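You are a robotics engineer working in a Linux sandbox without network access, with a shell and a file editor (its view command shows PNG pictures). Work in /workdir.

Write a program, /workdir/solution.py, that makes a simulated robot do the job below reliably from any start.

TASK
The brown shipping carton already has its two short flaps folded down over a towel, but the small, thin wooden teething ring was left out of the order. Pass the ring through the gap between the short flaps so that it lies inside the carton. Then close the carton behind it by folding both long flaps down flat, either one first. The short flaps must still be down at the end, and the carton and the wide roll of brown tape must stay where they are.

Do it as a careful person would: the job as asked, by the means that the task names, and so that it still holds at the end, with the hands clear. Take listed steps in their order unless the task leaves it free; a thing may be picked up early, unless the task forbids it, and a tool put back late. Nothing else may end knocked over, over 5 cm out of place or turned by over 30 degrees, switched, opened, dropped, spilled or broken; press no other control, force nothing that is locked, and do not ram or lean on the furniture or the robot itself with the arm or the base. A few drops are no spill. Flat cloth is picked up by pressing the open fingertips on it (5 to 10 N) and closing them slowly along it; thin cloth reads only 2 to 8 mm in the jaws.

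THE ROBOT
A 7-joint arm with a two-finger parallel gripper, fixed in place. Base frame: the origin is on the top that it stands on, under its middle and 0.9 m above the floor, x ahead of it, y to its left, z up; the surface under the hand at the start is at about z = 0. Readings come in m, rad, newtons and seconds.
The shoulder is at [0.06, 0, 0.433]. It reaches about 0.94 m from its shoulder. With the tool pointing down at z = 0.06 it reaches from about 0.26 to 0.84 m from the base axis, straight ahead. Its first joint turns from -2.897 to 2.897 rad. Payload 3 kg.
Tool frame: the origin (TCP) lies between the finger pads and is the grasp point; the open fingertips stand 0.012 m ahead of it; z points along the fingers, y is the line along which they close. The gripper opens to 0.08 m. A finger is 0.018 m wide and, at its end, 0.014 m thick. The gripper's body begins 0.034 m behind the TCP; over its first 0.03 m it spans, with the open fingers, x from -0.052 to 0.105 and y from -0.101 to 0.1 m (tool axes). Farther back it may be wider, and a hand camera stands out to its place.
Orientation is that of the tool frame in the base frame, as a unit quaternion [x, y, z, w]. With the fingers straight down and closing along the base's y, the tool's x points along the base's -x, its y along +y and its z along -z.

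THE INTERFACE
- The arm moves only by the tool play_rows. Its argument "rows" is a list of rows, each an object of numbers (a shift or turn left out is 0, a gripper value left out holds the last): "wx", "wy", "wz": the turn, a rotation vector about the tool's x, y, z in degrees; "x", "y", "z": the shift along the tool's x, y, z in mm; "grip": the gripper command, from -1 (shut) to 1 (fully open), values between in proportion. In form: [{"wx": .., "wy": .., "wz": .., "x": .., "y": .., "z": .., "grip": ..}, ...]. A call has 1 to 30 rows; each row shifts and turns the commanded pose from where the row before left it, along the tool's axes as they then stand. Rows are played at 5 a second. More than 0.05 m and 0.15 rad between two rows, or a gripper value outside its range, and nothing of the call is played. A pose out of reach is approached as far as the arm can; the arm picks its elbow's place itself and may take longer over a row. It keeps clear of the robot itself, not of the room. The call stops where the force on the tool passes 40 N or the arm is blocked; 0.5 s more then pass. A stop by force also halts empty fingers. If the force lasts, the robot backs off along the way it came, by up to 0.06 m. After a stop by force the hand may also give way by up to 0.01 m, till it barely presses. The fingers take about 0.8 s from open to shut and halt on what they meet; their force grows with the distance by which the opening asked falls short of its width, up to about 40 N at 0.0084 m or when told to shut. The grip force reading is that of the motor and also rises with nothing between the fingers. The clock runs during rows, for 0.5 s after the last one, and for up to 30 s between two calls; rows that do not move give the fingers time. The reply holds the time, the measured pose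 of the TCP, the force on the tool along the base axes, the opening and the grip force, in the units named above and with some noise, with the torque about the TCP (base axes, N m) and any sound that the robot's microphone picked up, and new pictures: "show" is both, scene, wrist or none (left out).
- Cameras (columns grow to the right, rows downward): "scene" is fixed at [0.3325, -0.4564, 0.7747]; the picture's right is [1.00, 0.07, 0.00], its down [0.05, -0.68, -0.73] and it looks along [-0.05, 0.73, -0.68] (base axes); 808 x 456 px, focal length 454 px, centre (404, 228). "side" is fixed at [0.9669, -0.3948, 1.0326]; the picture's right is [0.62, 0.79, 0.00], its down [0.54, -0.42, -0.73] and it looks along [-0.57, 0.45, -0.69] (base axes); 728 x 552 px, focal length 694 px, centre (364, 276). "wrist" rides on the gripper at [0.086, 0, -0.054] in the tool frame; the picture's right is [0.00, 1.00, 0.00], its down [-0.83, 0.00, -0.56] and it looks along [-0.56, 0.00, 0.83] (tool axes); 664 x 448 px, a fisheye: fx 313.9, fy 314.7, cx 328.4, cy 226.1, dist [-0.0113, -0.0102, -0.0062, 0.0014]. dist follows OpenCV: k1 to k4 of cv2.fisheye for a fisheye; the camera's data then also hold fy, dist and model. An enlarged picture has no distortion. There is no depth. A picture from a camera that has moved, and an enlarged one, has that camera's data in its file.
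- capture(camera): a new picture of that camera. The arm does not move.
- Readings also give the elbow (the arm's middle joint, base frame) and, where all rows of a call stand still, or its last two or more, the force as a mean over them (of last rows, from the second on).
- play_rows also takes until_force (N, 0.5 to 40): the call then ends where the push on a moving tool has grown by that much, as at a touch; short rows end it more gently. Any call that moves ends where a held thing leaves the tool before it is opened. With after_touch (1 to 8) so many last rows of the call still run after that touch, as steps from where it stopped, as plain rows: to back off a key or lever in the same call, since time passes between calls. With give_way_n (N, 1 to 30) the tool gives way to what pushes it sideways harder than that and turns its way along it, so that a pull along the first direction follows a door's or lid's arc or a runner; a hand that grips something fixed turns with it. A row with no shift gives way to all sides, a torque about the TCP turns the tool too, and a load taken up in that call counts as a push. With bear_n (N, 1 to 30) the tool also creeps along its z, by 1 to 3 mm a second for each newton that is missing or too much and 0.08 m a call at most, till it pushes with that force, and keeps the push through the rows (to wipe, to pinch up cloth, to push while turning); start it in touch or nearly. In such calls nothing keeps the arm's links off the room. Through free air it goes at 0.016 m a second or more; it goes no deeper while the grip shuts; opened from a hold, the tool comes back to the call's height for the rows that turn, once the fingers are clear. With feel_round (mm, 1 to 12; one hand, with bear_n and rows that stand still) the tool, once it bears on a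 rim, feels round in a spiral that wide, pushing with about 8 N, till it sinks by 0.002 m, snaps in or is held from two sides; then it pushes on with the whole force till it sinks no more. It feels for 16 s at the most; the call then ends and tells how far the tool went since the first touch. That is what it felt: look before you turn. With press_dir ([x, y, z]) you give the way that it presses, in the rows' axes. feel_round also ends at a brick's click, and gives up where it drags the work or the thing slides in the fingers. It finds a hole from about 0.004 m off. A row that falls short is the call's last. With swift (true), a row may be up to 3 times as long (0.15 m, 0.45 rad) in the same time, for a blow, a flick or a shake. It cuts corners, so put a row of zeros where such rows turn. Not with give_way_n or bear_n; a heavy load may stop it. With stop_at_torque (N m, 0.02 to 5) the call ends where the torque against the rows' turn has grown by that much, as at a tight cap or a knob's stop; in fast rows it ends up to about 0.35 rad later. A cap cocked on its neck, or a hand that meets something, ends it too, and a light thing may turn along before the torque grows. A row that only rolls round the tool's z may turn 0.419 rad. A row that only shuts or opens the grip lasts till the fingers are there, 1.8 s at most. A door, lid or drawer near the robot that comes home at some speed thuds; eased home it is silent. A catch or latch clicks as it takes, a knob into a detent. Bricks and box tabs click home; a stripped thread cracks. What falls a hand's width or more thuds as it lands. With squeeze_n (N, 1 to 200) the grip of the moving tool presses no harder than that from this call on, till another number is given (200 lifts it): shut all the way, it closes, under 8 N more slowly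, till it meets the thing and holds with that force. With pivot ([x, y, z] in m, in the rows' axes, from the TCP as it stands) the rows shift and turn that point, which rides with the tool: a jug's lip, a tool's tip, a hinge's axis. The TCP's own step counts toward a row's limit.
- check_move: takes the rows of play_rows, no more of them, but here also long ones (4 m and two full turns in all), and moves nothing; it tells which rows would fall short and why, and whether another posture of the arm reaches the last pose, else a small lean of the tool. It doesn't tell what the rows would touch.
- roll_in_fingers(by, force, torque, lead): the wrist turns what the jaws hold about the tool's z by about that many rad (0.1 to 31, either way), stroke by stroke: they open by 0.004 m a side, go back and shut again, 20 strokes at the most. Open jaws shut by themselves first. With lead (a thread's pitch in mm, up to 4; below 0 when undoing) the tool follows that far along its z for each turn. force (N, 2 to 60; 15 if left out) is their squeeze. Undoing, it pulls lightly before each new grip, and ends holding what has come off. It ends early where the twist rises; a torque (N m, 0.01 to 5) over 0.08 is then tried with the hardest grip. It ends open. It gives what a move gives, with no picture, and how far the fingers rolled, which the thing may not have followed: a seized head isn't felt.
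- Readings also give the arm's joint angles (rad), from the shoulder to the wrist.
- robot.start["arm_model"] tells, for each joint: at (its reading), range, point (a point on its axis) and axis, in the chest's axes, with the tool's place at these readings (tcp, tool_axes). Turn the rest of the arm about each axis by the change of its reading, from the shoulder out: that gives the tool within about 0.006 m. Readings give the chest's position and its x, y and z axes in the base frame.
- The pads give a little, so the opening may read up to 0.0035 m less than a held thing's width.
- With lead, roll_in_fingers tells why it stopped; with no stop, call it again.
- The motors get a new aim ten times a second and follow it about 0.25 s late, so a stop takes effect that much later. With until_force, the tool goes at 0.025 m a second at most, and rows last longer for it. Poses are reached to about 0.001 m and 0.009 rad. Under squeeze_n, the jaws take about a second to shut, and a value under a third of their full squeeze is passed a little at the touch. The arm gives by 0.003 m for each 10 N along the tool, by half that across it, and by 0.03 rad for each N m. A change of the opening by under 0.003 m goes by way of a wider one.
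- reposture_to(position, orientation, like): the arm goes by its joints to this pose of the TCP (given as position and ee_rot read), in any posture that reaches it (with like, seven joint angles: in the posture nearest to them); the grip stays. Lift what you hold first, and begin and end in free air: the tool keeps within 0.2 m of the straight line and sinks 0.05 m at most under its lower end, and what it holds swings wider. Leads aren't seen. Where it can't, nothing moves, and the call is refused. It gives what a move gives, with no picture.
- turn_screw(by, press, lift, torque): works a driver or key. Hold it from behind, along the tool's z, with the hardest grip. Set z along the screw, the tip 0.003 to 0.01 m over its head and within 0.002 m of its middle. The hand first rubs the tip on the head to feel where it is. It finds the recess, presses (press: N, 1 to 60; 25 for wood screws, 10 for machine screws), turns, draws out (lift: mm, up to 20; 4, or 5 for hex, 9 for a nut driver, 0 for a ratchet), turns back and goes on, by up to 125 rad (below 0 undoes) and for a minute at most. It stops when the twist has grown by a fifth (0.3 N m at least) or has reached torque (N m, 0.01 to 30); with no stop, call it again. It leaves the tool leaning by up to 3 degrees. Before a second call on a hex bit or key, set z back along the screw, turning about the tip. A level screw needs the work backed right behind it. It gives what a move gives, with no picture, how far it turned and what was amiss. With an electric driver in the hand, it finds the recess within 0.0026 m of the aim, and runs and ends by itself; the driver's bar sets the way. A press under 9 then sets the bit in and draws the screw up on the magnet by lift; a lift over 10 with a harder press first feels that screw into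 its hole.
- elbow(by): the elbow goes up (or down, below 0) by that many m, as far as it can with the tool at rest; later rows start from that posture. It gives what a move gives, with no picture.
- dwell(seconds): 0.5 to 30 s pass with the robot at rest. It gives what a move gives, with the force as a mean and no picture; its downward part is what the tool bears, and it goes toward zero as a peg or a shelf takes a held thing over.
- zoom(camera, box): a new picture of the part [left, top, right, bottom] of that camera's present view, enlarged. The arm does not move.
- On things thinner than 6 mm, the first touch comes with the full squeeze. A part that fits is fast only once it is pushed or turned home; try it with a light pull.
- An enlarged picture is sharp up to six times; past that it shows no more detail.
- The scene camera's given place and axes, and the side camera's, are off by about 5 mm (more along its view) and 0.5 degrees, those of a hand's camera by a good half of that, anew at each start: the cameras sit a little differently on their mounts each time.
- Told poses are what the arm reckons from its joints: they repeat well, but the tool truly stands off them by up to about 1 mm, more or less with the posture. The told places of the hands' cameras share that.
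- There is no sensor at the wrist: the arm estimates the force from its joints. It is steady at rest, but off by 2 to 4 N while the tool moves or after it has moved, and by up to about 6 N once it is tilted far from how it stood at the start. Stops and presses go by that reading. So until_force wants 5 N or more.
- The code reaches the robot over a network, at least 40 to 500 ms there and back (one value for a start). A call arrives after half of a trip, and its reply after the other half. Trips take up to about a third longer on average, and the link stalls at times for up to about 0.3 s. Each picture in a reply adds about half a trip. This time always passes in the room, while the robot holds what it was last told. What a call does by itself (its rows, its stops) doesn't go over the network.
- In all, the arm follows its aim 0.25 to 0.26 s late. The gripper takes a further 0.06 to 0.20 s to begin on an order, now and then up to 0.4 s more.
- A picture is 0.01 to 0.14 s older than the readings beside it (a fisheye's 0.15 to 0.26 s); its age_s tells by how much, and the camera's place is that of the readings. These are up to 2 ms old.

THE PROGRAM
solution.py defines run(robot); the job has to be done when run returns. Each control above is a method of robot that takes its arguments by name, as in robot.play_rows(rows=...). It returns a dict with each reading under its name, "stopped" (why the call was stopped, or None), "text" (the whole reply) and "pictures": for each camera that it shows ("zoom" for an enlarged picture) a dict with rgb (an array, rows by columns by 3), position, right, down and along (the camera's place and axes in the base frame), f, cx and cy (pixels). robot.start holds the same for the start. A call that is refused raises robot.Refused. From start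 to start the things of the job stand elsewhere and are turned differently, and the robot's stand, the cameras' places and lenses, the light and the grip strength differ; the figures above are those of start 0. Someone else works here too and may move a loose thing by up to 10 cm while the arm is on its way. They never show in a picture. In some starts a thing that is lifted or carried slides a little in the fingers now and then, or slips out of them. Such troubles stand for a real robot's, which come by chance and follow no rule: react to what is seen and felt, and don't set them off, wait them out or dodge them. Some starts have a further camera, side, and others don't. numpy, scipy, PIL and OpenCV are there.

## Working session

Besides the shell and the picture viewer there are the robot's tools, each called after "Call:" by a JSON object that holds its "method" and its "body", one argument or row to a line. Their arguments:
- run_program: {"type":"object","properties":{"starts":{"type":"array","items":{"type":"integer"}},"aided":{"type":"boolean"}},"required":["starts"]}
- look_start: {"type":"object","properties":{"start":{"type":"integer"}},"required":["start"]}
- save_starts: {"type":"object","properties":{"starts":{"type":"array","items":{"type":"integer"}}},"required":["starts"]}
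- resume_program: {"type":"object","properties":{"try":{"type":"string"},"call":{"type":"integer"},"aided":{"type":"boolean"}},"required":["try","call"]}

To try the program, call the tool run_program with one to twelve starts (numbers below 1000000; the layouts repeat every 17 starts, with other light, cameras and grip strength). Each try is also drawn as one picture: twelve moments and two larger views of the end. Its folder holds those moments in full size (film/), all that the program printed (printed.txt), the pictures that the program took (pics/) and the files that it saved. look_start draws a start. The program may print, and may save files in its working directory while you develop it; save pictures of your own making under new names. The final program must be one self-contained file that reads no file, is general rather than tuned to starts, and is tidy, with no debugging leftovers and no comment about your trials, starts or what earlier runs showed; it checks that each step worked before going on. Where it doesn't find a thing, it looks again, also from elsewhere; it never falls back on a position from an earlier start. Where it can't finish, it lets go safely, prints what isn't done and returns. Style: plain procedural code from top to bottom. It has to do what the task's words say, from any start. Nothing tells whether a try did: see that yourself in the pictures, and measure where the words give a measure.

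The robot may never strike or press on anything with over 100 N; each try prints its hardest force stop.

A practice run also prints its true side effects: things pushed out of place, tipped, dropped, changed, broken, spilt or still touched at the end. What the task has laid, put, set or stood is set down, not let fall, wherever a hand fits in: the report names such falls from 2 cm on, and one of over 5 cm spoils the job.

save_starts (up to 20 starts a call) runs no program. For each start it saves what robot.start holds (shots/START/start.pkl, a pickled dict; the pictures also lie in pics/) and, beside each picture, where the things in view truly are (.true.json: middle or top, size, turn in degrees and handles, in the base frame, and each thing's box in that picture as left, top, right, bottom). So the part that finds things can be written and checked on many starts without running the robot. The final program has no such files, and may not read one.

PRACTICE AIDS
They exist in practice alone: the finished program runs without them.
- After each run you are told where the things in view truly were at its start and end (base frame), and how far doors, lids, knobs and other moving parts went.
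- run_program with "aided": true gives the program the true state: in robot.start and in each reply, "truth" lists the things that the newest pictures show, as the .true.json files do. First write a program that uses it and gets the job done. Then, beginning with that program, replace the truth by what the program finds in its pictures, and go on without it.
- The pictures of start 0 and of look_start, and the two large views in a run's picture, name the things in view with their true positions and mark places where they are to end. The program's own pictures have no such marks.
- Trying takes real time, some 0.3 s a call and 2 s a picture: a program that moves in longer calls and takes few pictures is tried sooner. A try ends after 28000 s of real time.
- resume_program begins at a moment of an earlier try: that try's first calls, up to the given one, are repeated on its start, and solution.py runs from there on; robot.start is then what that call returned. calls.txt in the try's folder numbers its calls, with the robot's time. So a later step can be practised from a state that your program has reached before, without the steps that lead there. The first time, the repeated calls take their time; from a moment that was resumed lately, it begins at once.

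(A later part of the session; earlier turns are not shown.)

Call:
{"method": "run_program", "body": {
  "starts": [1,2,3,4,5,6,7,8],
  "aided": true
}}

```text
start 1: the program ran to its end; ended at 75 s after 30 calls; force stops 1, the hardest at 40 N; side effects: none; picture: runs/004_start1/film.png
truly, at the start (base frame, m): wooden teething ring middle [0.629, 0.291, 0.005], turned 132.0 degrees; shipping carton middle [0.579, 0.508, 0.057], turned -135.0 degrees; shipping carton front long flap middle [0.505, 0.582, 0.159], turned to 104.0 degrees (shut 0.0, open 165.0); shipping carton back long flap middle [0.651, 0.437, 0.16], turned to 100.0 degrees (shut 0.0, open 165.0)
truly, at the end (base frame, m): wooden teething ring middle [0.568, 0.493, 0.065], turned 135.0 degrees; shipping carton middle [0.599, 0.495, 0.057], turned -134.0 degrees; shipping carton front long flap middle [0.508, 0.584, 0.145], turned to 139.2 degrees (shut 0.0, open 165.0); shipping carton back long flap middle [0.692, 0.405, 0.142], turned to 143.0 degrees (shut 0.0, open 165.0); shipping carton first short flap middle [0.661, 0.558, 0.112], turned to -0.0 degrees (shut 0.0, open 165.0); shipping carton second short flap middle [0.538, 0.432, 0.112], turned to -0.0 degrees (shut 0.0, open 165.0); folded hand towel middle [0.602, 0.492, 0.033], turned -134.0 degrees; parcel tape roll middle [0.841, 0.317, 0.024], turned -135.0 degrees
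truly, parts that move: shipping carton front long flap turns from 0 (shut) to 165 (open) degrees: 104 at the start, 103.9 to 139.2 on the way, 139.2 at the end; shipping carton back long flap turns from 0 (shut) to 165 (open) degrees: 100 at the start, 100 to 143 on the way, 143 at the end; shipping carton second short flap turns from 0 (shut) to 165 (open) degrees: -0 at the start, -0 to -0 on the way, -0 at the end; shipping carton first short flap turns from 0 (shut) to 165 (open) degrees: -0 at the start, -0 to -0 on the way, -0 at the end
0.057]
out t 39.3 p [0.5603, 0.5371, 0.1501] F [2.4, 0.5, -2.0] open 0.024 j [ 0.83  0.94 -0.01  1.36  0.    0.84 -1.53] stop None | ring ([0.544, 0.521, 0.065], 0) [0.579, 0.519, 0.057]
check t 41.2 p [0.6069, 0.4904, 0.3499] F [-0.5, 2.1, 0.0] open 0.024 j [ 0.75  0.67 -0.03  1.3   0.02  1.17 -1.65] stop None | ring ([0.544, 0.521, 0.065], 0) [0.579, 0.519, 0.057]
grip t 42.2 p [0.607, 0.4906, 0.3502] F [-0.4, 0.8, -1.7] open 0.0 j [ 0.75  0.67 -0.03  1.3   0.02  1.17 -1.65] stop None | ring None None
outside t 44.0 p [0.6797, 0.4181, 0.1852] F [0.2, 0.9, 0.4] open 0.0 j [ 0.61  0.93 -0.02  1.28  0.02  0.93 -1.77] stop None | ring None None
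arc t 48.5 p [0.6103, 0.488, 0.1651] F [2.6, -1.7, 1.2] open 0.0 j [ 0.74  0.92 -0.03  1.35  0.02  0.87 -1.64] stop None | ring None None
partly t 50.2 p [0.6068, 0.4892, 0.3504] F [2.9, -1.2, -2.0] open 0.0 j [ 0.75  0.66 -0.03  1.31  0.02  1.16 -1.64] stop None | ring ([0.527, 0.536, 0.065], 0) [0.558, 0.537, 0.057]
arc t 53.1 p [0.6014, 0.4963, 0.1332] F [0.8, 0.1, -0.4] open 0.0 j [ 0.76  0.98 -0.03  1.33  0.03  0.83 -1.63] stop None | ring None None
press t 55.9 p [0.6027, 0.4957, 0.122] F [-0.6, 2.2, 1.5] open 0.0 j [ 0.76  1.01 -0.03  1.32  0.03  0.82 -1.63] stop None | ring None None
folded t 57.9 p [0.607, 0.4891, 0.3495] F [3.7, 1.6, -1.2] open 0.0 j [ 0.75  0.66 -0.03  1.31  0.02  1.16 -1.64] stop None | ring ([0.527, 0.536, 0.065], 0) [0.558, 0.537, 0.057]
outside t 60.3 p [0.4783, 0.6195, 0.2159] F [1.7, 2.0, 0.6] open 0.0019 j [ 0.98  0.88  0.    1.28 -0.    0.99 -1.38] stop stopped in row 8: the force on the tool passed its limit at 40 N (the readings are from after the stop); the commanded pose is now the measured one | ring None None
arc t 64.7 p [0.5541, 0.5439, 0.1489] F [-0.1, 0.4, -0.5] open 0.0 j [ 0.83  0.95  0.    1.35 -0.01  0.84 -1.52] stop None | ring None None
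partly t 66.7 p [0.6072, 0.4899, 0.3502] F [1.3, -0.1, -0.1] open 0.0 j [ 0.74  0.67 -0.01  1.3   0.01  1.17 -1.63] stop None | ring ([0.568, 0.493, 0.065], 0) [0.599, 0.495, 0.057]
arc t 69.8 p [0.5563, 0.5416, 0.1322] F [2.0, -1.1, 1.0] open 0.0 j [ 0.83  0.98  0.    1.33 -0.01  0.83 -1.52] stop None | ring None None
press t 72.4 p [0.5554, 0.5424, 0.122] F [0.2, -1.9, 0.8] open 0.0 j [ 0.83  1.    0.    1.32 -0.01  0.82 -1.52] stop None | ring None None
folded t 74.6 p [0.6075, 0.4888, 0.3496] F [0.1, 0.5, -0.5] open 0.0 j [ 0.73  0.66  0.    1.31  0.    1.17 -1.63] stop None | ring ([0.568, 0.493, 0.065], 0) [0.599, 0.495, 0.057]

start 2: the program ran to its end; ended at 69 s after 30 calls; force stops 0; side effects: none; picture: runs/004_start2/film.png
truly, at the start (base frame, m): wooden teething ring middle [0.257, 0.296, 0.005], turned -110.0 degrees; shipping carton middle [0.239, 0.522, 0.057], turned -135.0 degrees; shipping carton front long flap middle [0.165, 0.596, 0.159], turned to 104.0 degrees (shut 0.0, open 165.0); shipping carton back long flap middle [0.311, 0.45, 0.16], turned to 100.0 degrees (shut 0.0, open 165.0); shipping carton second short flap middle [0.176, 0.459, 0.112], turned to -0.0 degrees (shut 0.0, open 165.0); shipping carton first short flap middle [0.301, 0.584, 0.112], turned to -0.0 degrees (shut 0.0, open 165.0); folded hand towel middle [0.239, 0.522, 0.033], turned -135.0 degrees
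truly, at the end (base frame, m): wooden teething ring middle [0.204, 0.523, 0.065], turned -104.0 degrees; shipping carton middle [0.239, 0.522, 0.057], turned -135.0 degrees; shipping carton front long flap middle [0.205, 0.556, 0.115], turned to -0.0 degrees (shut 0.0, open 165.0); shipping carton back long flap middle [0.273, 0.488, 0.115], turned to -0.0 degrees (shut 0.0, open 165.0); shipping carton first short flap middle [0.301, 0.585, 0.112], turned to -0.0 degrees (shut 0.0, open 165.0); shipping carton second short flap middle [0.177, 0.46, 0.112], turned to -0.0 degrees (shut 0.0, open 165.0); folded hand towel middle [0.239, 0.522, 0.033], turned -135.0 degrees; parcel tape roll middle [0.501, 0.331, 0.024], turned -135.0 degrees
truly, parts that move: shipping carton front long flap turns from 0 (shut) to 165 (open) degrees: 104 at the start, -0 to 104.1 on the way, -0 at the end; shipping carton back long flap turns from 0 (shut) to 165 (open) degrees: 100 at the start, -0 to 100 on the way, -0 at the end; shipping carton second short flap turns from 0 (shut) to 165 (open) degrees: -0 at the start, -0 to -0 on the way, -0 at the end; shipping carton first short flap turns from 0 (shut) to 165 (open) degrees: -0 at the start, -0 to -0 on the way, -0 at the end
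, 0.523, 0.065], 0) [0.239, 0.522, 0.057]
check t 35.1 p [0.2672, 0.4941, 0.3506] F [0.4, -0.8, -0.2] open 0.0239 j [ 1.28  0.06 -0.11  2.21  0.    0.87 -1.19] stop None | ring ([0.204, 0.523, 0.065], 0) [0.239, 0.522, 0.057]
grip t 37.2 p [0.2673, 0.494, 0.3504] F [0.1, -0.7, -0.7] open 0.0 j [ 1.28  0.06 -0.11  2.22  0.    0.87 -1.19] stop None | ring None None
outside t 39.1 p [0.3391, 0.4223, 0.1853] F [2.6, -0.4, 1.1] open 0.0 j [ 1.21  0.34 -0.21  2.37  0.16  0.44 -1.48] stop None | ring None None
arc t 43.6 p [0.2621, 0.4988, 0.1393] F [1.2, -0.3, 1.3] open 0.0 j [ 1.34  0.52 -0.14  2.23  0.18  0.4  -1.3 ] stop None | ring None None
partly t 45.4 p [0.2682, 0.4931, 0.3501] F [1.7, 0.2, -0.8] open 0.0 j [ 1.34  0.06 -0.17  2.22  0.01  0.86 -1.2 ] stop None | ring ([0.204, 0.523, 0.065], 0) [0.239, 0.522, 0.057]
arc t 48.4 p [0.2609, 0.4988, 0.1321] F [1.4, -1.3, 0.4] open 0.0 j [ 1.34  0.53 -0.14  2.23  0.19  0.4  -1.31] stop None | ring None None
press t 50.5 p [0.2622, 0.4988, 0.1289] F [1.1, -1.6, 1.4] open 0.0 j [ 1.34  0.54 -0.13  2.23  0.19  0.38 -1.31] stop stopped in row 7: the force on the tool changed by as much as was asked; the commanded pose now lies on the row's line, as far along as the tool got | ring None None
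folded t 52.5 p [0.2668, 0.494, 0.35] F [-0.1, 0.3, 0.5] open 0.0 j [ 1.35  0.06 -0.18  2.21  0.01  0.87 -1.18] stop None | ring ([0.204, 0.523, 0.065], 0) [0.239, 0.522, 0.057]
outside t 55.0 p [0.138, 0.6225, 0.1861] F [1.6, 0.0, 1.1] open 0.0 j [ 1.54  0.59 -0.1   1.92  0.09  0.64 -0.97] stop None | ring None None
arc t 59.5 p [0.2166, 0.5455, 0.1337] F [0.4, -0.4, 1.2] open 0.0 j [ 1.4   0.58 -0.1   2.12  0.14  0.45 -1.16] stop None | ring None None
partly t 61.5 p [0.2665, 0.4925, 0.3495] F [1.5, -0.6, -0.5] open 0.0 j [ 1.33  0.06 -0.16  2.22  0.01  0.86 -1.19] stop None | ring ([0.204, 0.523, 0.065], 0) [0.239, 0.522, 0.057]
arc t 64.6 p [0.2156, 0.5458, 0.1334] F [0.7, -0.5, -0.7] open 0.0 j [ 1.41  0.58 -0.11  2.12  0.13  0.44 -1.16] stop None | ring None None
press t 66.9 p [0.2163, 0.5452, 0.1288] F [2.0, -1.0, 0.6] open 0.0 j [ 1.41  0.59 -0.1   2.12  0.13  0.44 -1.16] stop stopped in row 8: the force on the tool changed by as much as was asked; the commanded pose now lies on the row's line, as far along as the tool got | ring None None
folded t 69.1 p [0.2671, 0.4928, 0.3493] F [-0.1, 0.3, -1.1] open 0.0 j [ 1.33  0.06 -0.16  2.22  0.01  0.86 -1.19] stop None | ring ([0.204, 0.523, 0.065], 0) [0.239, 0.522, 0.057]

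start 3: the program ran to its end; ended at 67 s after 30 calls; force stops 0; side effects: none; picture: runs/004_start3/film.png
truly, at the start (base frame, m): wooden teething ring middle [0.48, 0.258, 0.005], turned -130.0 degrees; shipping carton middle [0.466, 0.466, 0.057], turned -135.0 degrees; shipping carton front long flap middle [0.392, 0.54, 0.159], turned to 104.0 degrees (shut 0.0, open 165.0); shipping carton back long flap middle [0.538, 0.394, 0.16], turned to 100.0 degrees (shut 0.0, open 165.0); shipping carton second short flap middle [0.404, 0.404, 0.112], turned to -0.0 degrees (shut 0.0, open 165.0)
truly, at the end (base frame, m): wooden teething ring middle [0.433, 0.468, 0.065], turned -126.0 degrees; shipping carton middle [0.466, 0.467, 0.057], turned -135.0 degrees; shipping carton front long flap middle [0.432, 0.501, 0.115], turned to -0.0 degrees (shut 0.0, open 165.0); shipping carton back long flap middle [0.501, 0.433, 0.115], turned to -0.0 degrees (shut 0.0, open 165.0); shipping carton second short flap middle [0.404, 0.404, 0.112], turned to -0.0 degrees (shut 0.0, open 165.0); shipping carton first short flap middle [0.529, 0.529, 0.112], turned to -0.0 degrees (shut 0.0, open 165.0); folded hand towel middle [0.466, 0.467, 0.033], turned -135.0 degrees; parcel tape roll middle [0.728, 0.275, 0.024], turned -135.0 degrees
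truly, parts that move: shipping carton front long flap turns from 0 (shut) to 165 (open) degrees: 104 at the start, -0 to 104 on the way, -0 at the end; shipping carton back long flap turns from 0 (shut) to 165 (open) degrees: 100 at the start, -0 to 100 on the way, -0 at the end; shipping carton second short flap turns from 0 (shut) to 165 (open) degrees: -0 at the start, -0 to -0 on the way, -0 at the end; shipping carton first short flap turns from 0 (shut) to 165 (open) degrees: -0 at the start, -0 to -0 on the way, -0 at the end
65], 0) [0.466, 0.467, 0.057]
check t 34.2 p [0.4941, 0.4381, 0.3495] F [-0.6, -0.3, -1.7] open 0.0246 j [ 0.5   0.3   0.32  1.91 -0.11  0.95 -1.49] stop None | ring ([0.433, 0.468, 0.065], 0) [0.466, 0.467, 0.057]
grip t 35.4 p [0.4942, 0.4385, 0.3494] F [-0.2, -0.4, -1.6] open 0.0 j [ 0.5   0.3   0.32  1.9  -0.11  0.95 -1.49] stop None | ring None None
outside t 37.2 p [0.5663, 0.3679, 0.1861] F [-0.2, 0.1, -0.5] open 0.0 j [ 0.44  0.59  0.19  1.92 -0.18  0.65 -1.61] stop None | ring None None
arc t 41.7 p [0.4901, 0.4407, 0.148] F [0.0, -0.9, 0.1] open 0.0 j [ 0.59  0.65  0.2   1.94 -0.23  0.57 -1.41] stop None | ring None None
partly t 43.5 p [0.495, 0.4392, 0.3496] F [-0.4, -0.2, -1.3] open 0.0 j [ 0.51  0.3   0.31  1.9  -0.11  0.96 -1.5 ] stop None | ring ([0.433, 0.468, 0.065], 0) [0.466, 0.467, 0.057]
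arc t 46.5 p [0.4898, 0.4441, 0.1325] F [0.7, -0.4, -0.2] open 0.0 j [ 0.6   0.69  0.19  1.92 -0.24  0.56 -1.4 ] stop None | ring None None
press t 48.7 p [0.4895, 0.4438, 0.1298] F [0.2, -0.4, 0.2] open 0.0 j [ 0.61  0.7   0.19  1.92 -0.24  0.55 -1.39] stop stopped in row 8: the force on the tool changed by as much as was asked; the commanded pose now lies on the row's line, as far along as the tool got | ring None None
folded t 50.7 p [0.4944, 0.438, 0.3495] F [0.1, -0.7, -1.7] open 0.0 j [ 0.5   0.3   0.31  1.9  -0.1   0.96 -1.5 ] stop None | ring ([0.433, 0.468, 0.065], 0) [0.466, 0.467, 0.057]
outside t 53.1 p [0.3671, 0.5675, 0.1852] F [0.3, -0.4, 0.0] open 0.0 j [ 0.81  0.65  0.29  1.83 -0.28  0.7  -1.1 ] stop None | ring None None
arc t 57.5 p [0.4419, 0.4906, 0.1384] F [1.2, 0.0, -0.6] open 0.0 j [ 0.65  0.7   0.26  1.9  -0.3   0.58 -1.26] stop None | ring None None
partly t 59.6 p [0.494, 0.4376, 0.3497] F [0.0, -0.3, -1.0] open 0.0 j [ 0.45  0.3   0.36  1.91 -0.12  0.95 -1.49] stop None | ring ([0.433, 0.468, 0.065], 0) [0.466, 0.467, 0.057]
arc t 62.7 p [0.4438, 0.4897, 0.1321] F [-0.3, -0.5, -1.9] open 0.0 j [ 0.65  0.71  0.26  1.9  -0.31  0.57 -1.25] stop None | ring None None
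press t 64.8 p [0.4436, 0.4896, 0.1299] F [-1.2, -1.3, -1.0] open 0.0 j [ 0.65  0.72  0.25  1.9  -0.31  0.57 -1.25] stop stopped in row 7: the force on the tool changed by as much as was asked; the commanded pose now lies on the row's line, as far along as the tool got | ring None None
folded t 67.0 p [0.4933, 0.4383, 0.3495] F [0.3, -0.6, -0.9] open 0.0 j [ 0.45  0.3   0.37  1.91 -0.13  0.95 -1.48] stop None | ring ([0.433, 0.468, 0.065], 0) [0.466, 0.467, 0.057]

start 4: the program ran to its end; ended at 67 s after 30 calls; force stops 1, the hardest at 61 N; side effects: shipping carton was pushed out of place; picture: runs/004_start4/film.png
truly, at the start (base frame, m): wooden teething ring middle [0.45, 0.132, 0.005], turned 119.0 degrees; shipping carton middle [0.438, 0.34, 0.057], turned -135.0 degrees; shipping carton front long flap middle [0.364, 0.414, 0.159], turned to 104.0 degrees (shut 0.0, open 165.0); shipping carton back long flap middle [0.509, 0.269, 0.16], turned to 100.0 degrees (shut 0.0, open 165.0); shipping carton second short flap middle [0.375, 0.278, 0.112], turned to -0.0 degrees (shut 0.0, open 165.0)
truly, at the end (base frame, m): wooden teething ring middle [0.406, 0.41, 0.065], turned 125.0 degrees; shipping carton middle [0.44, 0.409, 0.057], turned -148.0 degrees; shipping carton front long flap middle [0.372, 0.518, 0.143], turned to 141.7 degrees (shut 0.0, open 165.0); shipping carton back long flap middle [0.513, 0.293, 0.128], turned to 163.1 degrees (shut 0.0, open 165.0); shipping carton first short flap middle [0.515, 0.456, 0.112], turned to -0.0 degrees (shut 0.0, open 165.0); shipping carton second short flap middle [0.365, 0.362, 0.112], turned to -0.0 degrees (shut 0.0, open 165.0); folded hand towel middle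 [0.442, 0.406, 0.033], turned -148.0 degrees
truly, parts that move: shipping carton front long flap turns from 0 (shut) to 165 (open) degrees: 104 at the start, 103.9 to 141.7 on the way, 141.7 at the end; shipping carton back long flap turns from 0 (shut) to 165 (open) degrees: 100 at the start, 100 to 165 on the way, 163.1 at the end; shipping carton second short flap turns from 0 (shut) to 165 (open) degrees: -0 at the start, -0 to -0 on the way, -0 at the end; shipping carton first short flap turns from 0 (shut) to 165 (open) degrees: -0 at the start, -0 to -0 on the way, -0 at the end
 [0.4019, 0.4611, 0.0782] F [0.9, 0.8, -2.3] open 0.0238 j [ 0.74  0.74  0.16  2.04 -0.3   0.39 -1.21] stop None | ring ([0.385, 0.442, 0.065], 0) [0.418, 0.44, 0.057]
out t 32.5 p [0.4013, 0.46, 0.1496] F [0.9, -1.0, -3.6] open 0.0238 j [ 0.68  0.56  0.23  2.11 -0.26  0.5  -1.24] stop None | ring ([0.385, 0.442, 0.065], 0) [0.418, 0.44, 0.057]
check t 34.4 p [0.4475, 0.413, 0.3503] F [0.8, 3.3, -2.8] open 0.0238 j [ 0.5   0.15  0.32  2.11 -0.06  0.89 -1.49] stop None | ring ([0.385, 0.442, 0.065], 0) [0.418, 0.44, 0.057]
grip t 35.4 p [0.448, 0.4131, 0.3507] F [0.1, 2.6, -2.8] open 0.0 j [ 0.51  0.15  0.32  2.1  -0.06  0.89 -1.49] stop None | ring None None
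outside t 37.1 p [0.5208, 0.343, 0.1847] F [0.0, 2.2, -1.1] open 0.0 j [ 0.46  0.48  0.18  2.12 -0.16  0.55 -1.61] stop None | ring None None
arc t 41.5 p [0.4528, 0.408, 0.1697] F [1.2, 0.4, 0.7] open 0.0 j [ 0.59  0.5   0.2   2.15 -0.2   0.51 -1.41] stop None | ring None None
partly t 43.2 p [0.4483, 0.4137, 0.3501] F [1.5, 0.6, -3.6] open 0.0 j [ 0.52  0.16  0.3   2.09 -0.05  0.9  -1.5 ] stop None | ring ([0.385, 0.442, 0.065], 0) [0.418, 0.44, 0.057]
arc t 46.0 p [0.4439, 0.4197, 0.1327] F [2.6, 1.0, 0.5] open 0.0 j [ 0.63  0.59  0.18  2.12 -0.23  0.45 -1.37] stop None | ring None None
press t 48.8 p [0.4437, 0.419, 0.1232] F [1.7, 0.9, 1.8] open 0.0 j [ 0.64  0.61  0.17  2.11 -0.24  0.43 -1.36] stop None | ring None None
folded t 50.9 p [0.4474, 0.4129, 0.35] F [-0.1, -0.3, -4.3] open 0.0 j [ 0.52  0.15  0.3   2.1  -0.06  0.89 -1.5 ] stop None | ring ([0.385, 0.442, 0.065], 0) [0.418, 0.44, 0.057]
outside t 53.1 p [0.32, 0.5432, 0.1855] F [1.3, 0.1, -1.8] open 0.0 j [ 0.83  0.55  0.3   2.01 -0.27  0.61 -1.05] stop None | ring None None
arc t 57.5 p [0.3974, 0.4651, 0.1334] F [0.2, 0.2, 0.1] open 0.0 j [ 0.68  0.61  0.25  2.09 -0.3   0.47 -1.2 ] stop None | ring None None
partly t 59.5 p [0.4484, 0.4122, 0.3498] F [2.6, 1.4, -3.5] open 0.0 j [ 0.49  0.15  0.33  2.1  -0.06  0.89 -1.5 ] stop None | ring ([0.406, 0.41, 0.065], 0) [0.44, 0.409, 0.057]
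arc t 62.5 p [0.3968, 0.4653, 0.1326] F [1.7, 2.3, -1.2] open 0.0 j [ 0.69  0.61  0.23  2.09 -0.3   0.47 -1.21] stop None | ring None None
press t 65.0 p [0.3965, 0.4653, 0.1231] F [1.7, 0.5, -0.1] open 0.0 j [ 0.7   0.63  0.22  2.08 -0.3   0.46 -1.2 ] stop None | ring None None
folded t 67.3 p [0.4481, 0.4131, 0.3495] F [1.2, 1.1, -1.9] open 0.0 j [ 0.47  0.16  0.35  2.1  -0.07  0.89 -1.5 ] stop None | ring ([0.406, 0.41, 0.065], 0) [0.44, 0.409, 0.057]

start 5: the program ran to its end; ended at 85 s after 31 calls; force stops 0; side effects: none; picture: runs/004_start5/film.png
truly, at the start (base frame, m): wooden teething ring middle [0.355, -0.028, 0.005], turned 150.0 degrees; shipping carton middle [0.317, 0.247, 0.057], turned -135.0 degrees; shipping carton front long flap middle [0.244, 0.321, 0.159], turned to 104.0 degrees (shut 0.0, open 165.0); shipping carton back long flap middle [0.389, 0.175, 0.16], turned to 100.0 degrees (shut 0.0, open 165.0); shipping carton first short flap middle [0.38, 0.309, 0.112], turned to -0.0 degrees (shut 0.0, open 165.0); shipping carton second short flap middle [0.255, 0.184, 0.112], turned to -0.0 degrees (shut 0.0, open 165.0); folded hand towel middle [0.317, 0.247, 0.033], turned -135.0 degrees
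truly, at the end (base frame, m): wooden teething ring middle [0.282, 0.249, 0.065], turned 151.0 degrees; shipping carton middle [0.317, 0.247, 0.057], turned -135.0 degrees; shipping carton front long flap middle [0.283, 0.281, 0.115], turned to -0.0 degrees (shut 0.0, open 165.0); shipping carton back long flap middle [0.351, 0.213, 0.115], turned to -0.0 degrees (shut 0.0, open 165.0); shipping carton second short flap middle [0.254, 0.185, 0.112], turned to -0.0 degrees (shut 0.0, open 165.0); shipping carton first short flap middle [0.379, 0.309, 0.112], turned to -0.0 degrees (shut 0.0, open 165.0); folded hand towel middle [0.317, 0.247, 0.033], turned -135.0 degrees; parcel tape roll middle [0.579, 0.056, 0.024], turned -135.0 degrees
truly, parts that move: shipping carton front long flap turns from 0 (shut) to 165 (open) degrees: 104 at the start, -0 to 104.1 on the way, -0 at the end; shipping carton back long flap turns from 0 (shut) to 165 (open) degrees: 100 at the start, -0 to 102 on the way, -0 at the end; shipping carton first short flap turns from 0 (shut) to 165 (open) degrees: -0 at the start, -0 to -0 on the way, -0 at the end; shipping carton second short flap turns from 0 (shut) to 165 (open) degrees: -0 at the start, -0 to -0 on the way, -0 at the end
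, 0.065], 0) [0.317, 0.247, 0.057]
check t 50.0 p [0.345, 0.2178, 0.3504] F [0.6, 1.1, -1.3] open 0.024 j [ 0.9  -0.49 -0.26  2.77 -0.16  0.85 -1.59] stop None | ring ([0.282, 0.249, 0.065], 0) [0.317, 0.247, 0.057]
grip t 51.3 p [0.3451, 0.218, 0.3501] F [0.1, 1.0, -0.6] open 0.0 j [ 0.89 -0.49 -0.26  2.77 -0.16  0.85 -1.58] stop None | ring None None
outside t 53.4 p [0.4174, 0.147, 0.1858] F [-1.0, -0.4, 0.2] open 0.0 j [ 0.86  0.11 -0.43  2.76  0.17  0.29 -2.09] stop None | ring None None
arc t 58.0 p [0.3426, 0.2207, 0.1522] F [1.1, -0.8, 0.0] open 0.0 j [ 0.95  0.19 -0.22  2.82  0.25  0.14 -1.87] stop None | ring None None
partly t 60.0 p [0.3457, 0.2178, 0.3503] F [-0.2, -2.0, -0.8] open 0.0 j [ 0.98 -0.5  -0.35  2.77 -0.22  0.86 -1.54] stop None | ring ([0.282, 0.249, 0.065], 0) [0.317, 0.247, 0.057]
arc t 63.1 p [0.3411, 0.225, 0.1325] F [-1.6, -0.2, 1.8] open 0.0 j [ 0.92  0.27 -0.14  2.79  0.44  0.09 -2.  ] stop None | ring None None
press t 65.1 p [0.341, 0.2244, 0.1288] F [-0.9, -1.9, 1.2] open 0.0 j [ 0.9   0.29 -0.12  2.78  0.45  0.08 -2.01] stop stopped in row 6: the force on the tool changed by as much as was asked; the commanded pose now lies on the row's line, as far along as the tool got | ring None None
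folded t 67.5 p [0.3437, 0.2191, 0.3502] F [-3.1, -0.7, -1.1] open 0.0 j [ 1.04 -0.51 -0.41  2.77 -0.26  0.86 -1.51] stop None | ring ([0.282, 0.249, 0.065], 0) [0.317, 0.247, 0.057]
outside t 70.0 p [0.2171, 0.347, 0.1851] F [-0.6, 0.2, -0.1] open 0.0 j [ 1.3   0.09 -0.14  2.78  0.04  0.27 -1.24] stop None | ring None None
arc t 74.6 p [0.2934, 0.2701, 0.1382] F [1.1, -0.1, 0.6] open 0.0 j [ 1.06  0.24 -0.12  2.81  0.3   0.09 -1.71] stop None | ring None None
partly t 76.7 p [0.3457, 0.2179, 0.3506] F [-1.6, 0.8, -0.8] open 0.0 j [ 1.04 -0.51 -0.41  2.76 -0.25  0.87 -1.52] stop None | ring ([0.282, 0.249, 0.065], 0) [0.317, 0.247, 0.057]
arc t 80.1 p [0.2954, 0.2704, 0.1316] F [-1.6, -1.3, 1.7] open 0.0 j [ 1.06  0.27 -0.12  2.8   0.36  0.08 -1.76] stop None | ring None None
press t 81.9 p [0.2942, 0.2704, 0.1289] F [-0.6, -1.0, -0.8] open 0.0 j [ 1.05  0.28 -0.1   2.8   0.36  0.07 -1.77] stop stopped in row 5: the force on the tool changed by as much as was asked; the commanded pose now lies on the row's line, as far along as the tool got | ring None None
folded t 84.3 p [0.3463, 0.2165, 0.3502] F [-2.7, 0.5, -0.8] open 0.0 j [ 1.02 -0.5  -0.4   2.77 -0.24  0.86 -1.52] stop None | ring ([0.282, 0.249, 0.065], 0) [0.317, 0.247, 0.057]

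start 6: the program ran to its end; ended at 77 s after 30 calls; force stops 0; side effects: none; picture: runs/004_start6/film.png
truly, at the start (base frame, m): wooden teething ring middle [0.692, 0.038, 0.005], turned 83.0 degrees; shipping carton middle [0.499, 0.429, 0.057], turned -135.0 degrees; shipping carton front long flap middle [0.425, 0.502, 0.159], turned to 104.0 degrees (shut 0.0, open 165.0); shipping carton back long flap middle [0.571, 0.357, 0.16], turned to 100.0 degrees (shut 0.0, open 165.0)
truly, at the end (base frame, m): wooden teething ring middle [0.465, 0.432, 0.065], turned 81.0 degrees; shipping carton middle [0.499, 0.429, 0.057], turned -135.0 degrees; shipping carton front long flap middle [0.465, 0.463, 0.115], turned to -0.0 degrees (shut 0.0, open 165.0); shipping carton back long flap middle [0.533, 0.394, 0.115], turned to -0.0 degrees (shut 0.0, open 165.0); shipping carton first short flap middle [0.562, 0.491, 0.112], turned to -0.0 degrees (shut 0.0, open 165.0); shipping carton second short flap middle [0.437, 0.366, 0.112], turned to -0.0 degrees (shut 0.0, open 165.0); folded hand towel middle [0.499, 0.429, 0.033], turned -135.0 degrees; parcel tape roll middle [0.761, 0.238, 0.024], turned -135.0 degrees
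truly, parts that move: shipping carton front long flap turns from 0 (shut) to 165 (open) degrees: 104 at the start, -0 to 104.1 on the way, -0 at the end; shipping carton back long flap turns from 0 (shut) to 165 (open) degrees: 100 at the start, -0 to 100 on the way, -0 at the end; shipping carton first short flap turns from 0 (shut) to 165 (open) degrees: -0 at the start, -0 to -0 on the way, -0 at the end; shipping carton second short flap turns from 0 (shut) to 165 (open) degrees: -0 at the start, -0 to -0 on the way, -0 at the end
31, 0.065], 0) [0.499, 0.429, 0.057]
check t 41.6 p [0.5269, 0.4007, 0.3507] F [-0.4, -1.0, -0.2] open 0.0241 j [ 0.47  0.29  0.25  1.91 -0.09  0.95 -1.59] stop None | ring ([0.465, 0.431, 0.065], 0) [0.499, 0.429, 0.057]
grip t 43.0 p [0.527, 0.401, 0.3504] F [-0.1, -0.9, 0.2] open 0.0 j [ 0.48  0.29  0.25  1.91 -0.09  0.95 -1.59] stop None | ring None None
outside t 45.0 p [0.5994, 0.3281, 0.1861] F [-1.2, 0.1, 0.3] open 0.0 j [ 0.41  0.6   0.14  1.9  -0.13  0.65 -1.73] stop None | ring None None
arc t 49.6 p [0.5256, 0.4033, 0.1522] F [0.3, 1.0, 1.4] open 0.0 j [ 0.56  0.64  0.16  1.94 -0.17  0.58 -1.52] stop None | ring None None
partly t 51.7 p [0.5259, 0.4008, 0.3501] F [-0.3, 0.4, 1.2] open 0.0 j [ 0.52  0.28  0.21  1.92 -0.07  0.95 -1.6 ] stop None | ring ([0.465, 0.431, 0.065], 0) [0.499, 0.429, 0.057]
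arc t 54.9 p [0.5231, 0.4058, 0.1328] F [-0.7, -1.1, 1.3] open 0.0 j [ 0.58  0.68  0.14  1.93 -0.17  0.54 -1.53] stop None | ring None None
press t 57.0 p [0.5227, 0.4056, 0.1298] F [-1.5, -1.1, 1.4] open 0.0 j [ 0.58  0.69  0.14  1.93 -0.17  0.53 -1.52] stop stopped in row 6: the force on the tool changed by as much as was asked; the commanded pose now lies on the row's line, as far along as the tool got | ring None None
folded t 59.2 p [0.5274, 0.4017, 0.3502] F [0.8, -1.2, 0.3] open 0.0 j [ 0.5   0.3   0.23  1.9  -0.08  0.96 -1.59] stop None | ring ([0.465, 0.432, 0.065], 0) [0.499, 0.429, 0.057]
outside t 61.8 p [0.4001, 0.5298, 0.1848] F [0.2, -0.1, 0.0] open 0.0 j [ 0.78  0.61  0.23  1.9  -0.22  0.65 -1.22] stop None | ring None None
arc t 66.4 p [0.4751, 0.4517, 0.1391] F [-0.5, 0.4, 1.2] open 0.0 j [ 0.62  0.67  0.2   1.94 -0.24  0.55 -1.38] stop None | ring None None
partly t 68.6 p [0.5267, 0.4015, 0.3513] F [-0.8, -0.2, -0.8] open 0.0 j [ 0.49  0.29  0.24  1.9  -0.08  0.96 -1.58] stop None | ring ([0.465, 0.431, 0.065], 0) [0.499, 0.429, 0.057]
arc t 72.0 p [0.4764, 0.4511, 0.1321] F [0.5, -1.7, 1.7] open 0.0 j [ 0.64  0.68  0.18  1.94 -0.22  0.54 -1.39] stop None | ring None None
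press t 74.0 p [0.4758, 0.4513, 0.1299] F [-0.1, -1.4, 3.0] open 0.0 j [ 0.65  0.69  0.18  1.94 -0.22  0.54 -1.39] stop stopped in row 6: the force on the tool changed by as much as was asked; the commanded pose now lies on the row's line, as far along as the tool got | ring None None
folded t 76.4 p [0.5273, 0.4012, 0.3495] F [0.8, 0.1, 0.6] open 0.0 j [ 0.47  0.29  0.26  1.91 -0.09  0.95 -1.59] stop None | ring ([0.465, 0.432, 0.065], 0) [0.499, 0.429, 0.057]

start 7: the program ran to its end; ended at 92 s after 42 calls; force stops 0; side effects: none; picture: runs/004_start7/film.png
truly, at the start (base frame, m): wooden teething ring middle [0.549, 0.148, 0.005], turned 137.0 degrees; shipping carton middle [0.484, 0.364, 0.057], turned -135.0 degrees; shipping carton front long flap middle [0.41, 0.438, 0.159], turned to 104.0 degrees (shut 0.0, open 165.0); shipping carton back long flap middle [0.556, 0.293, 0.16], turned to 100.0 degrees (shut 0.0, open 165.0); shipping carton second short flap middle [0.422, 0.302, 0.112], turned to -0.0 degrees (shut 0.0, open 165.0); shipping carton first short flap middle [0.547, 0.427, 0.112], turned to -0.0 degrees (shut 0.0, open 165.0); folded hand towel middle [0.484, 0.364, 0.033], turned -135.0 degrees
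truly, at the end (base frame, m): wooden teething ring middle [0.446, 0.382, 0.065], turned 137.0 degrees; shipping carton middle [0.483, 0.38, 0.057], turned -138.0 degrees; shipping carton front long flap middle [0.45, 0.416, 0.115], turned to -0.0 degrees (shut 0.0, open 165.0); shipping carton back long flap middle [0.567, 0.286, 0.146], turned to 136.9 degrees (shut 0.0, open 165.0); shipping carton first short flap middle [0.548, 0.439, 0.112], turned to -0.0 degrees (shut 0.0, open 165.0); shipping carton second short flap middle [0.417, 0.321, 0.112], turned to -0.0 degrees (shut 0.0, open 165.0); folded hand towel middle [0.483, 0.38, 0.033], turned -138.0 degrees; parcel tape roll middle [0.746, 0.173, 0.024], turned -135.0 degrees
truly, parts that move: shipping carton front long flap turns from 0 (shut) to 165 (open) degrees: 104 at the start, -0 to 104.1 on the way, -0 at the end; shipping carton back long flap turns from 0 (shut) to 165 (open) degrees: 100 at the start, 100 to 139.1 on the way, 136.9 at the end; shipping carton second short flap turns from 0 (shut) to 165 (open) degrees: -0 at the start, -0 to -0 on the way, -0 at the end; shipping carton first short flap turns from 0 (shut) to 165 (open) degrees: -0 at the start, -0 to -0 on the way, -0 at the end
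2, 0.38, 0.057]
out t 55.8 p [0.4634, 0.3986, 0.15] F [-0.4, 1.1, 0.9] open 0.0241 j [ 0.72  0.54  0.05  2.14 -0.06  0.47 -1.53] stop None | ring ([0.446, 0.382, 0.065], 0) [0.482, 0.38, 0.057]
check t 57.7 p [0.5099, 0.351, 0.3494] F [-1.0, -0.5, 0.0] open 0.0241 j [ 0.59  0.16  0.07  2.09 -0.01  0.9  -1.68] stop None | ring ([0.446, 0.382, 0.065], 0) [0.482, 0.38, 0.057]
grip t 59.0 p [0.5099, 0.3514, 0.3492] F [-0.8, -0.6, 0.3] open 0.0 j [ 0.6   0.16  0.07  2.09 -0.01  0.9  -1.68] stop None | ring None None
outside t 60.9 p [0.5821, 0.2794, 0.185] F [-0.8, 0.1, 0.9] open 0.0 j [ 0.5   0.51 -0.01  2.05  0.01  0.58 -1.87] stop None | ring None None
arc t 65.3 p [0.5058, 0.3574, 0.1395] F [-0.3, -0.2, 0.9] open 0.0 j [ 0.68  0.57  0.    2.11 -0.    0.46 -1.68] stop None | ring None None
partly t 67.2 p [0.5095, 0.351, 0.3492] F [0.2, 0.8, 1.3] open 0.0 j [ 0.63  0.16  0.03  2.09 -0.01  0.9  -1.69] stop None | ring ([0.446, 0.382, 0.065], 0) [0.482, 0.38, 0.057]
arc t 70.2 p [0.5058, 0.3581, 0.1333] F [-1.0, 0.1, 0.8] open 0.0 j [ 0.66  0.58  0.01  2.11 -0.02  0.44 -1.68] stop None | ring None None
press t 73.0 p [0.5051, 0.357, 0.1216] F [-1.0, 0.1, 0.5] open 0.0 j [ 0.66  0.61  0.01  2.1  -0.02  0.43 -1.67] stop None | ring None None
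folded t 75.0 p [0.5098, 0.351, 0.3504] F [-1.0, -0.1, 0.6] open 0.0 j [ 0.65  0.16  0.01  2.09 -0.    0.9  -1.69] stop None | ring ([0.446, 0.382, 0.065], 0) [0.482, 0.38, 0.057]
outside t 77.4 p [0.3826, 0.4805, 0.185] F [-0.2, -0.1, 0.1] open 0.0 j [ 0.88  0.48  0.09  2.1  -0.08  0.56 -1.32] stop None | ring None None
arc t 81.9 p [0.4527, 0.409, 0.1617] F [0.2, 0.6, 0.1] open 0.0 j [ 0.73  0.51  0.07  2.15 -0.08  0.48 -1.5 ] stop None | ring None None
partly t 84.0 p [0.5106, 0.3518, 0.3501] F [-0.9, 0.9, 0.5] open 0.0 j [ 0.58  0.16  0.08  2.08 -0.01  0.9  -1.68] stop None | ring ([0.446, 0.382, 0.065], 0) [0.482, 0.38, 0.057]
arc t 87.1 p [0.4588, 0.4025, 0.1327] F [-0.6, 0.8, 1.3] open 0.0 j [ 0.72  0.58  0.06  2.13 -0.08  0.44 -1.51] stop None | ring None None
press t 89.4 p [0.4584, 0.4028, 0.1284] F [-1.4, 0.2, 1.7] open 0.0 j [ 0.72  0.59  0.06  2.12 -0.08  0.44 -1.51] stop stopped in row 8: the force on the tool changed by as much as was asked; the commanded pose now lies on the row's line, as far along as the tool got | ring None None
folded t 91.7 p [0.5096, 0.3517, 0.3505] F [-1.1, 0.6, 1.3] open 0.0 j [ 0.57  0.16  0.09  2.09 -0.02  0.89 -1.68] stop None | ring ([0.446, 0.382, 0.065], 0) [0.483, 0.38, 0.057]

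start 8: the program ran to its end; ended at 67 s after 30 calls; force stops 0; side effects: none; picture: runs/004_start8/film.png
truly, at the start (base frame, m): wooden teething ring middle [0.626, 0.168, 0.005], turned -155.0 degrees; shipping carton middle [0.471, 0.542, 0.057], turned -135.0 degrees; shipping carton front long flap middle [0.397, 0.615, 0.159], turned to 104.0 degrees (shut 0.0, open 165.0); shipping carton back long flap middle [0.543, 0.47, 0.16], turned to 100.0 degrees (shut 0.0, open 165.0)
truly, at the end (base frame, m): wooden teething ring middle [0.436, 0.545, 0.065], turned -155.0 degrees; shipping carton middle [0.471, 0.542, 0.057], turned -135.0 degrees; shipping carton front long flap middle [0.437, 0.576, 0.115], turned to -0.0 degrees (shut 0.0, open 165.0); shipping carton back long flap middle [0.505, 0.508, 0.115], turned to -0.0 degrees (shut 0.0, open 165.0); shipping carton first short flap middle [0.534, 0.605, 0.112], turned to -0.0 degrees (shut 0.0, open 165.0); shipping carton second short flap middle [0.409, 0.48, 0.112], turned to -0.0 degrees (shut 0.0, open 165.0); folded hand towel middle [0.471, 0.542, 0.033], turned -135.0 degrees; parcel tape roll middle [0.733, 0.351, 0.024], turned -135.0 degrees
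truly, parts that move: shipping carton front long flap turns from 0 (shut) to 165 (open) degrees: 104 at the start, -0 to 104.1 on the way, -0 at the end; shipping carton back long flap turns from 0 (shut) to 165 (open) degrees: 100 at the start, -0 to 100 on the way, -0 at the end; shipping carton second short flap turns from 0 (shut) to 165 (open) degrees: -0 at the start, -0 to -0 on the way, -0 at the end; shipping carton first short flap turns from 0 (shut) to 165 (open) degrees: -0 at the start, -0 to -0 on the way, -0 at the end
544, 0.065], 0) [0.471, 0.542, 0.057]
check t 35.1 p [0.4985, 0.5142, 0.351] F [0.3, -0.7, -0.2] open 0.024 j [ 0.51  0.5   0.43  1.64 -0.23  1.06 -1.35] stop None | ring ([0.436, 0.544, 0.065], 0) [0.471, 0.542, 0.057]
grip t 36.4 p [0.4985, 0.5144, 0.3507] F [0.2, -0.4, 0.1] open 0.0 j [ 0.51  0.5   0.42  1.64 -0.23  1.06 -1.35] stop None | ring None None
outside t 38.1 p [0.5722, 0.4423, 0.1854] F [-0.8, -2.3, -1.2] open 0.0 j [ 0.42  0.74  0.33  1.68 -0.32  0.77 -1.46] stop None | ring None None
arc t 42.5 p [0.4952, 0.5175, 0.1432] F [-0.4, -1.3, 0.8] open 0.0 j [ 0.59  0.83  0.32  1.66 -0.36  0.71 -1.27] stop None | ring None None
partly t 44.3 p [0.4986, 0.5141, 0.35] F [0.4, -0.3, -0.8] open 0.0 j [ 0.52  0.5   0.41  1.63 -0.22  1.06 -1.36] stop None | ring ([0.436, 0.544, 0.065], 0) [0.471, 0.542, 0.057]
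arc t 47.2 p [0.4948, 0.5185, 0.1324] F [0.3, -0.5, -0.7] open 0.0 j [ 0.6   0.85  0.31  1.65 -0.36  0.7  -1.27] stop None | ring None None
press t 49.4 p [0.4949, 0.5191, 0.1292] F [1.0, -0.8, -0.1] open 0.0 j [ 0.6   0.86  0.31  1.64 -0.36  0.7  -1.27] stop stopped in row 8: the force on the tool changed by as much as was asked; the commanded pose now lies on the row's line, as far along as the tool got | ring None None
folded t 51.4 p [0.4996, 0.5133, 0.3496] F [0.7, -0.3, -1.3] open 0.0 j [ 0.5   0.5   0.43  1.63 -0.23  1.06 -1.35] stop None | ring ([0.436, 0.544, 0.065], 0) [0.471, 0.542, 0.057]
outside t 53.8 p [0.3709, 0.6423, 0.186] F [1.7, -1.3, -0.5] open 0.0 j [ 0.81  0.86  0.39  1.49 -0.38  0.87 -1.03] stop None | ring None None
arc t 58.2 p [0.4358, 0.5774, 0.1726] F [-0.5, -0.6, 0.1] open 0.0 j [ 0.67  0.81  0.38  1.61 -0.39  0.8  -1.14] stop None | ring None None
partly t 60.0 p [0.4987, 0.5132, 0.3509] F [0.5, -0.2, -0.7] open 0.0 j [ 0.47  0.5   0.47  1.63 -0.24  1.06 -1.35] stop None | ring ([0.436, 0.544, 0.065], 0) [0.471, 0.542, 0.057]
arc t 62.8 p [0.4492, 0.5652, 0.1326] F [0.7, 0.0, -0.2] open 0.0 j [ 0.67  0.88  0.34  1.6  -0.4   0.74 -1.16] stop None | ring None None
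press t 64.9 p [0.4489, 0.5647, 0.1291] F [-0.4, 0.0, 0.7] open 0.0 j [ 0.68  0.88  0.34  1.61 -0.4   0.72 -1.15] stop stopped in row 7: the force on the tool changed by as much as was asked; the commanded pose now lies on the row's line, as far along as the tool got | ring None None
folded t 67.2 p [0.5, 0.5139, 0.349] F [-0.1, 0.1, -1.0] open 0.0 j [ 0.48  0.51  0.46  1.63 -0.24  1.06 -1.35] stop None | ring ([0.436, 0.545, 0.065], 0) [0.471, 0.542, 0.057]
```

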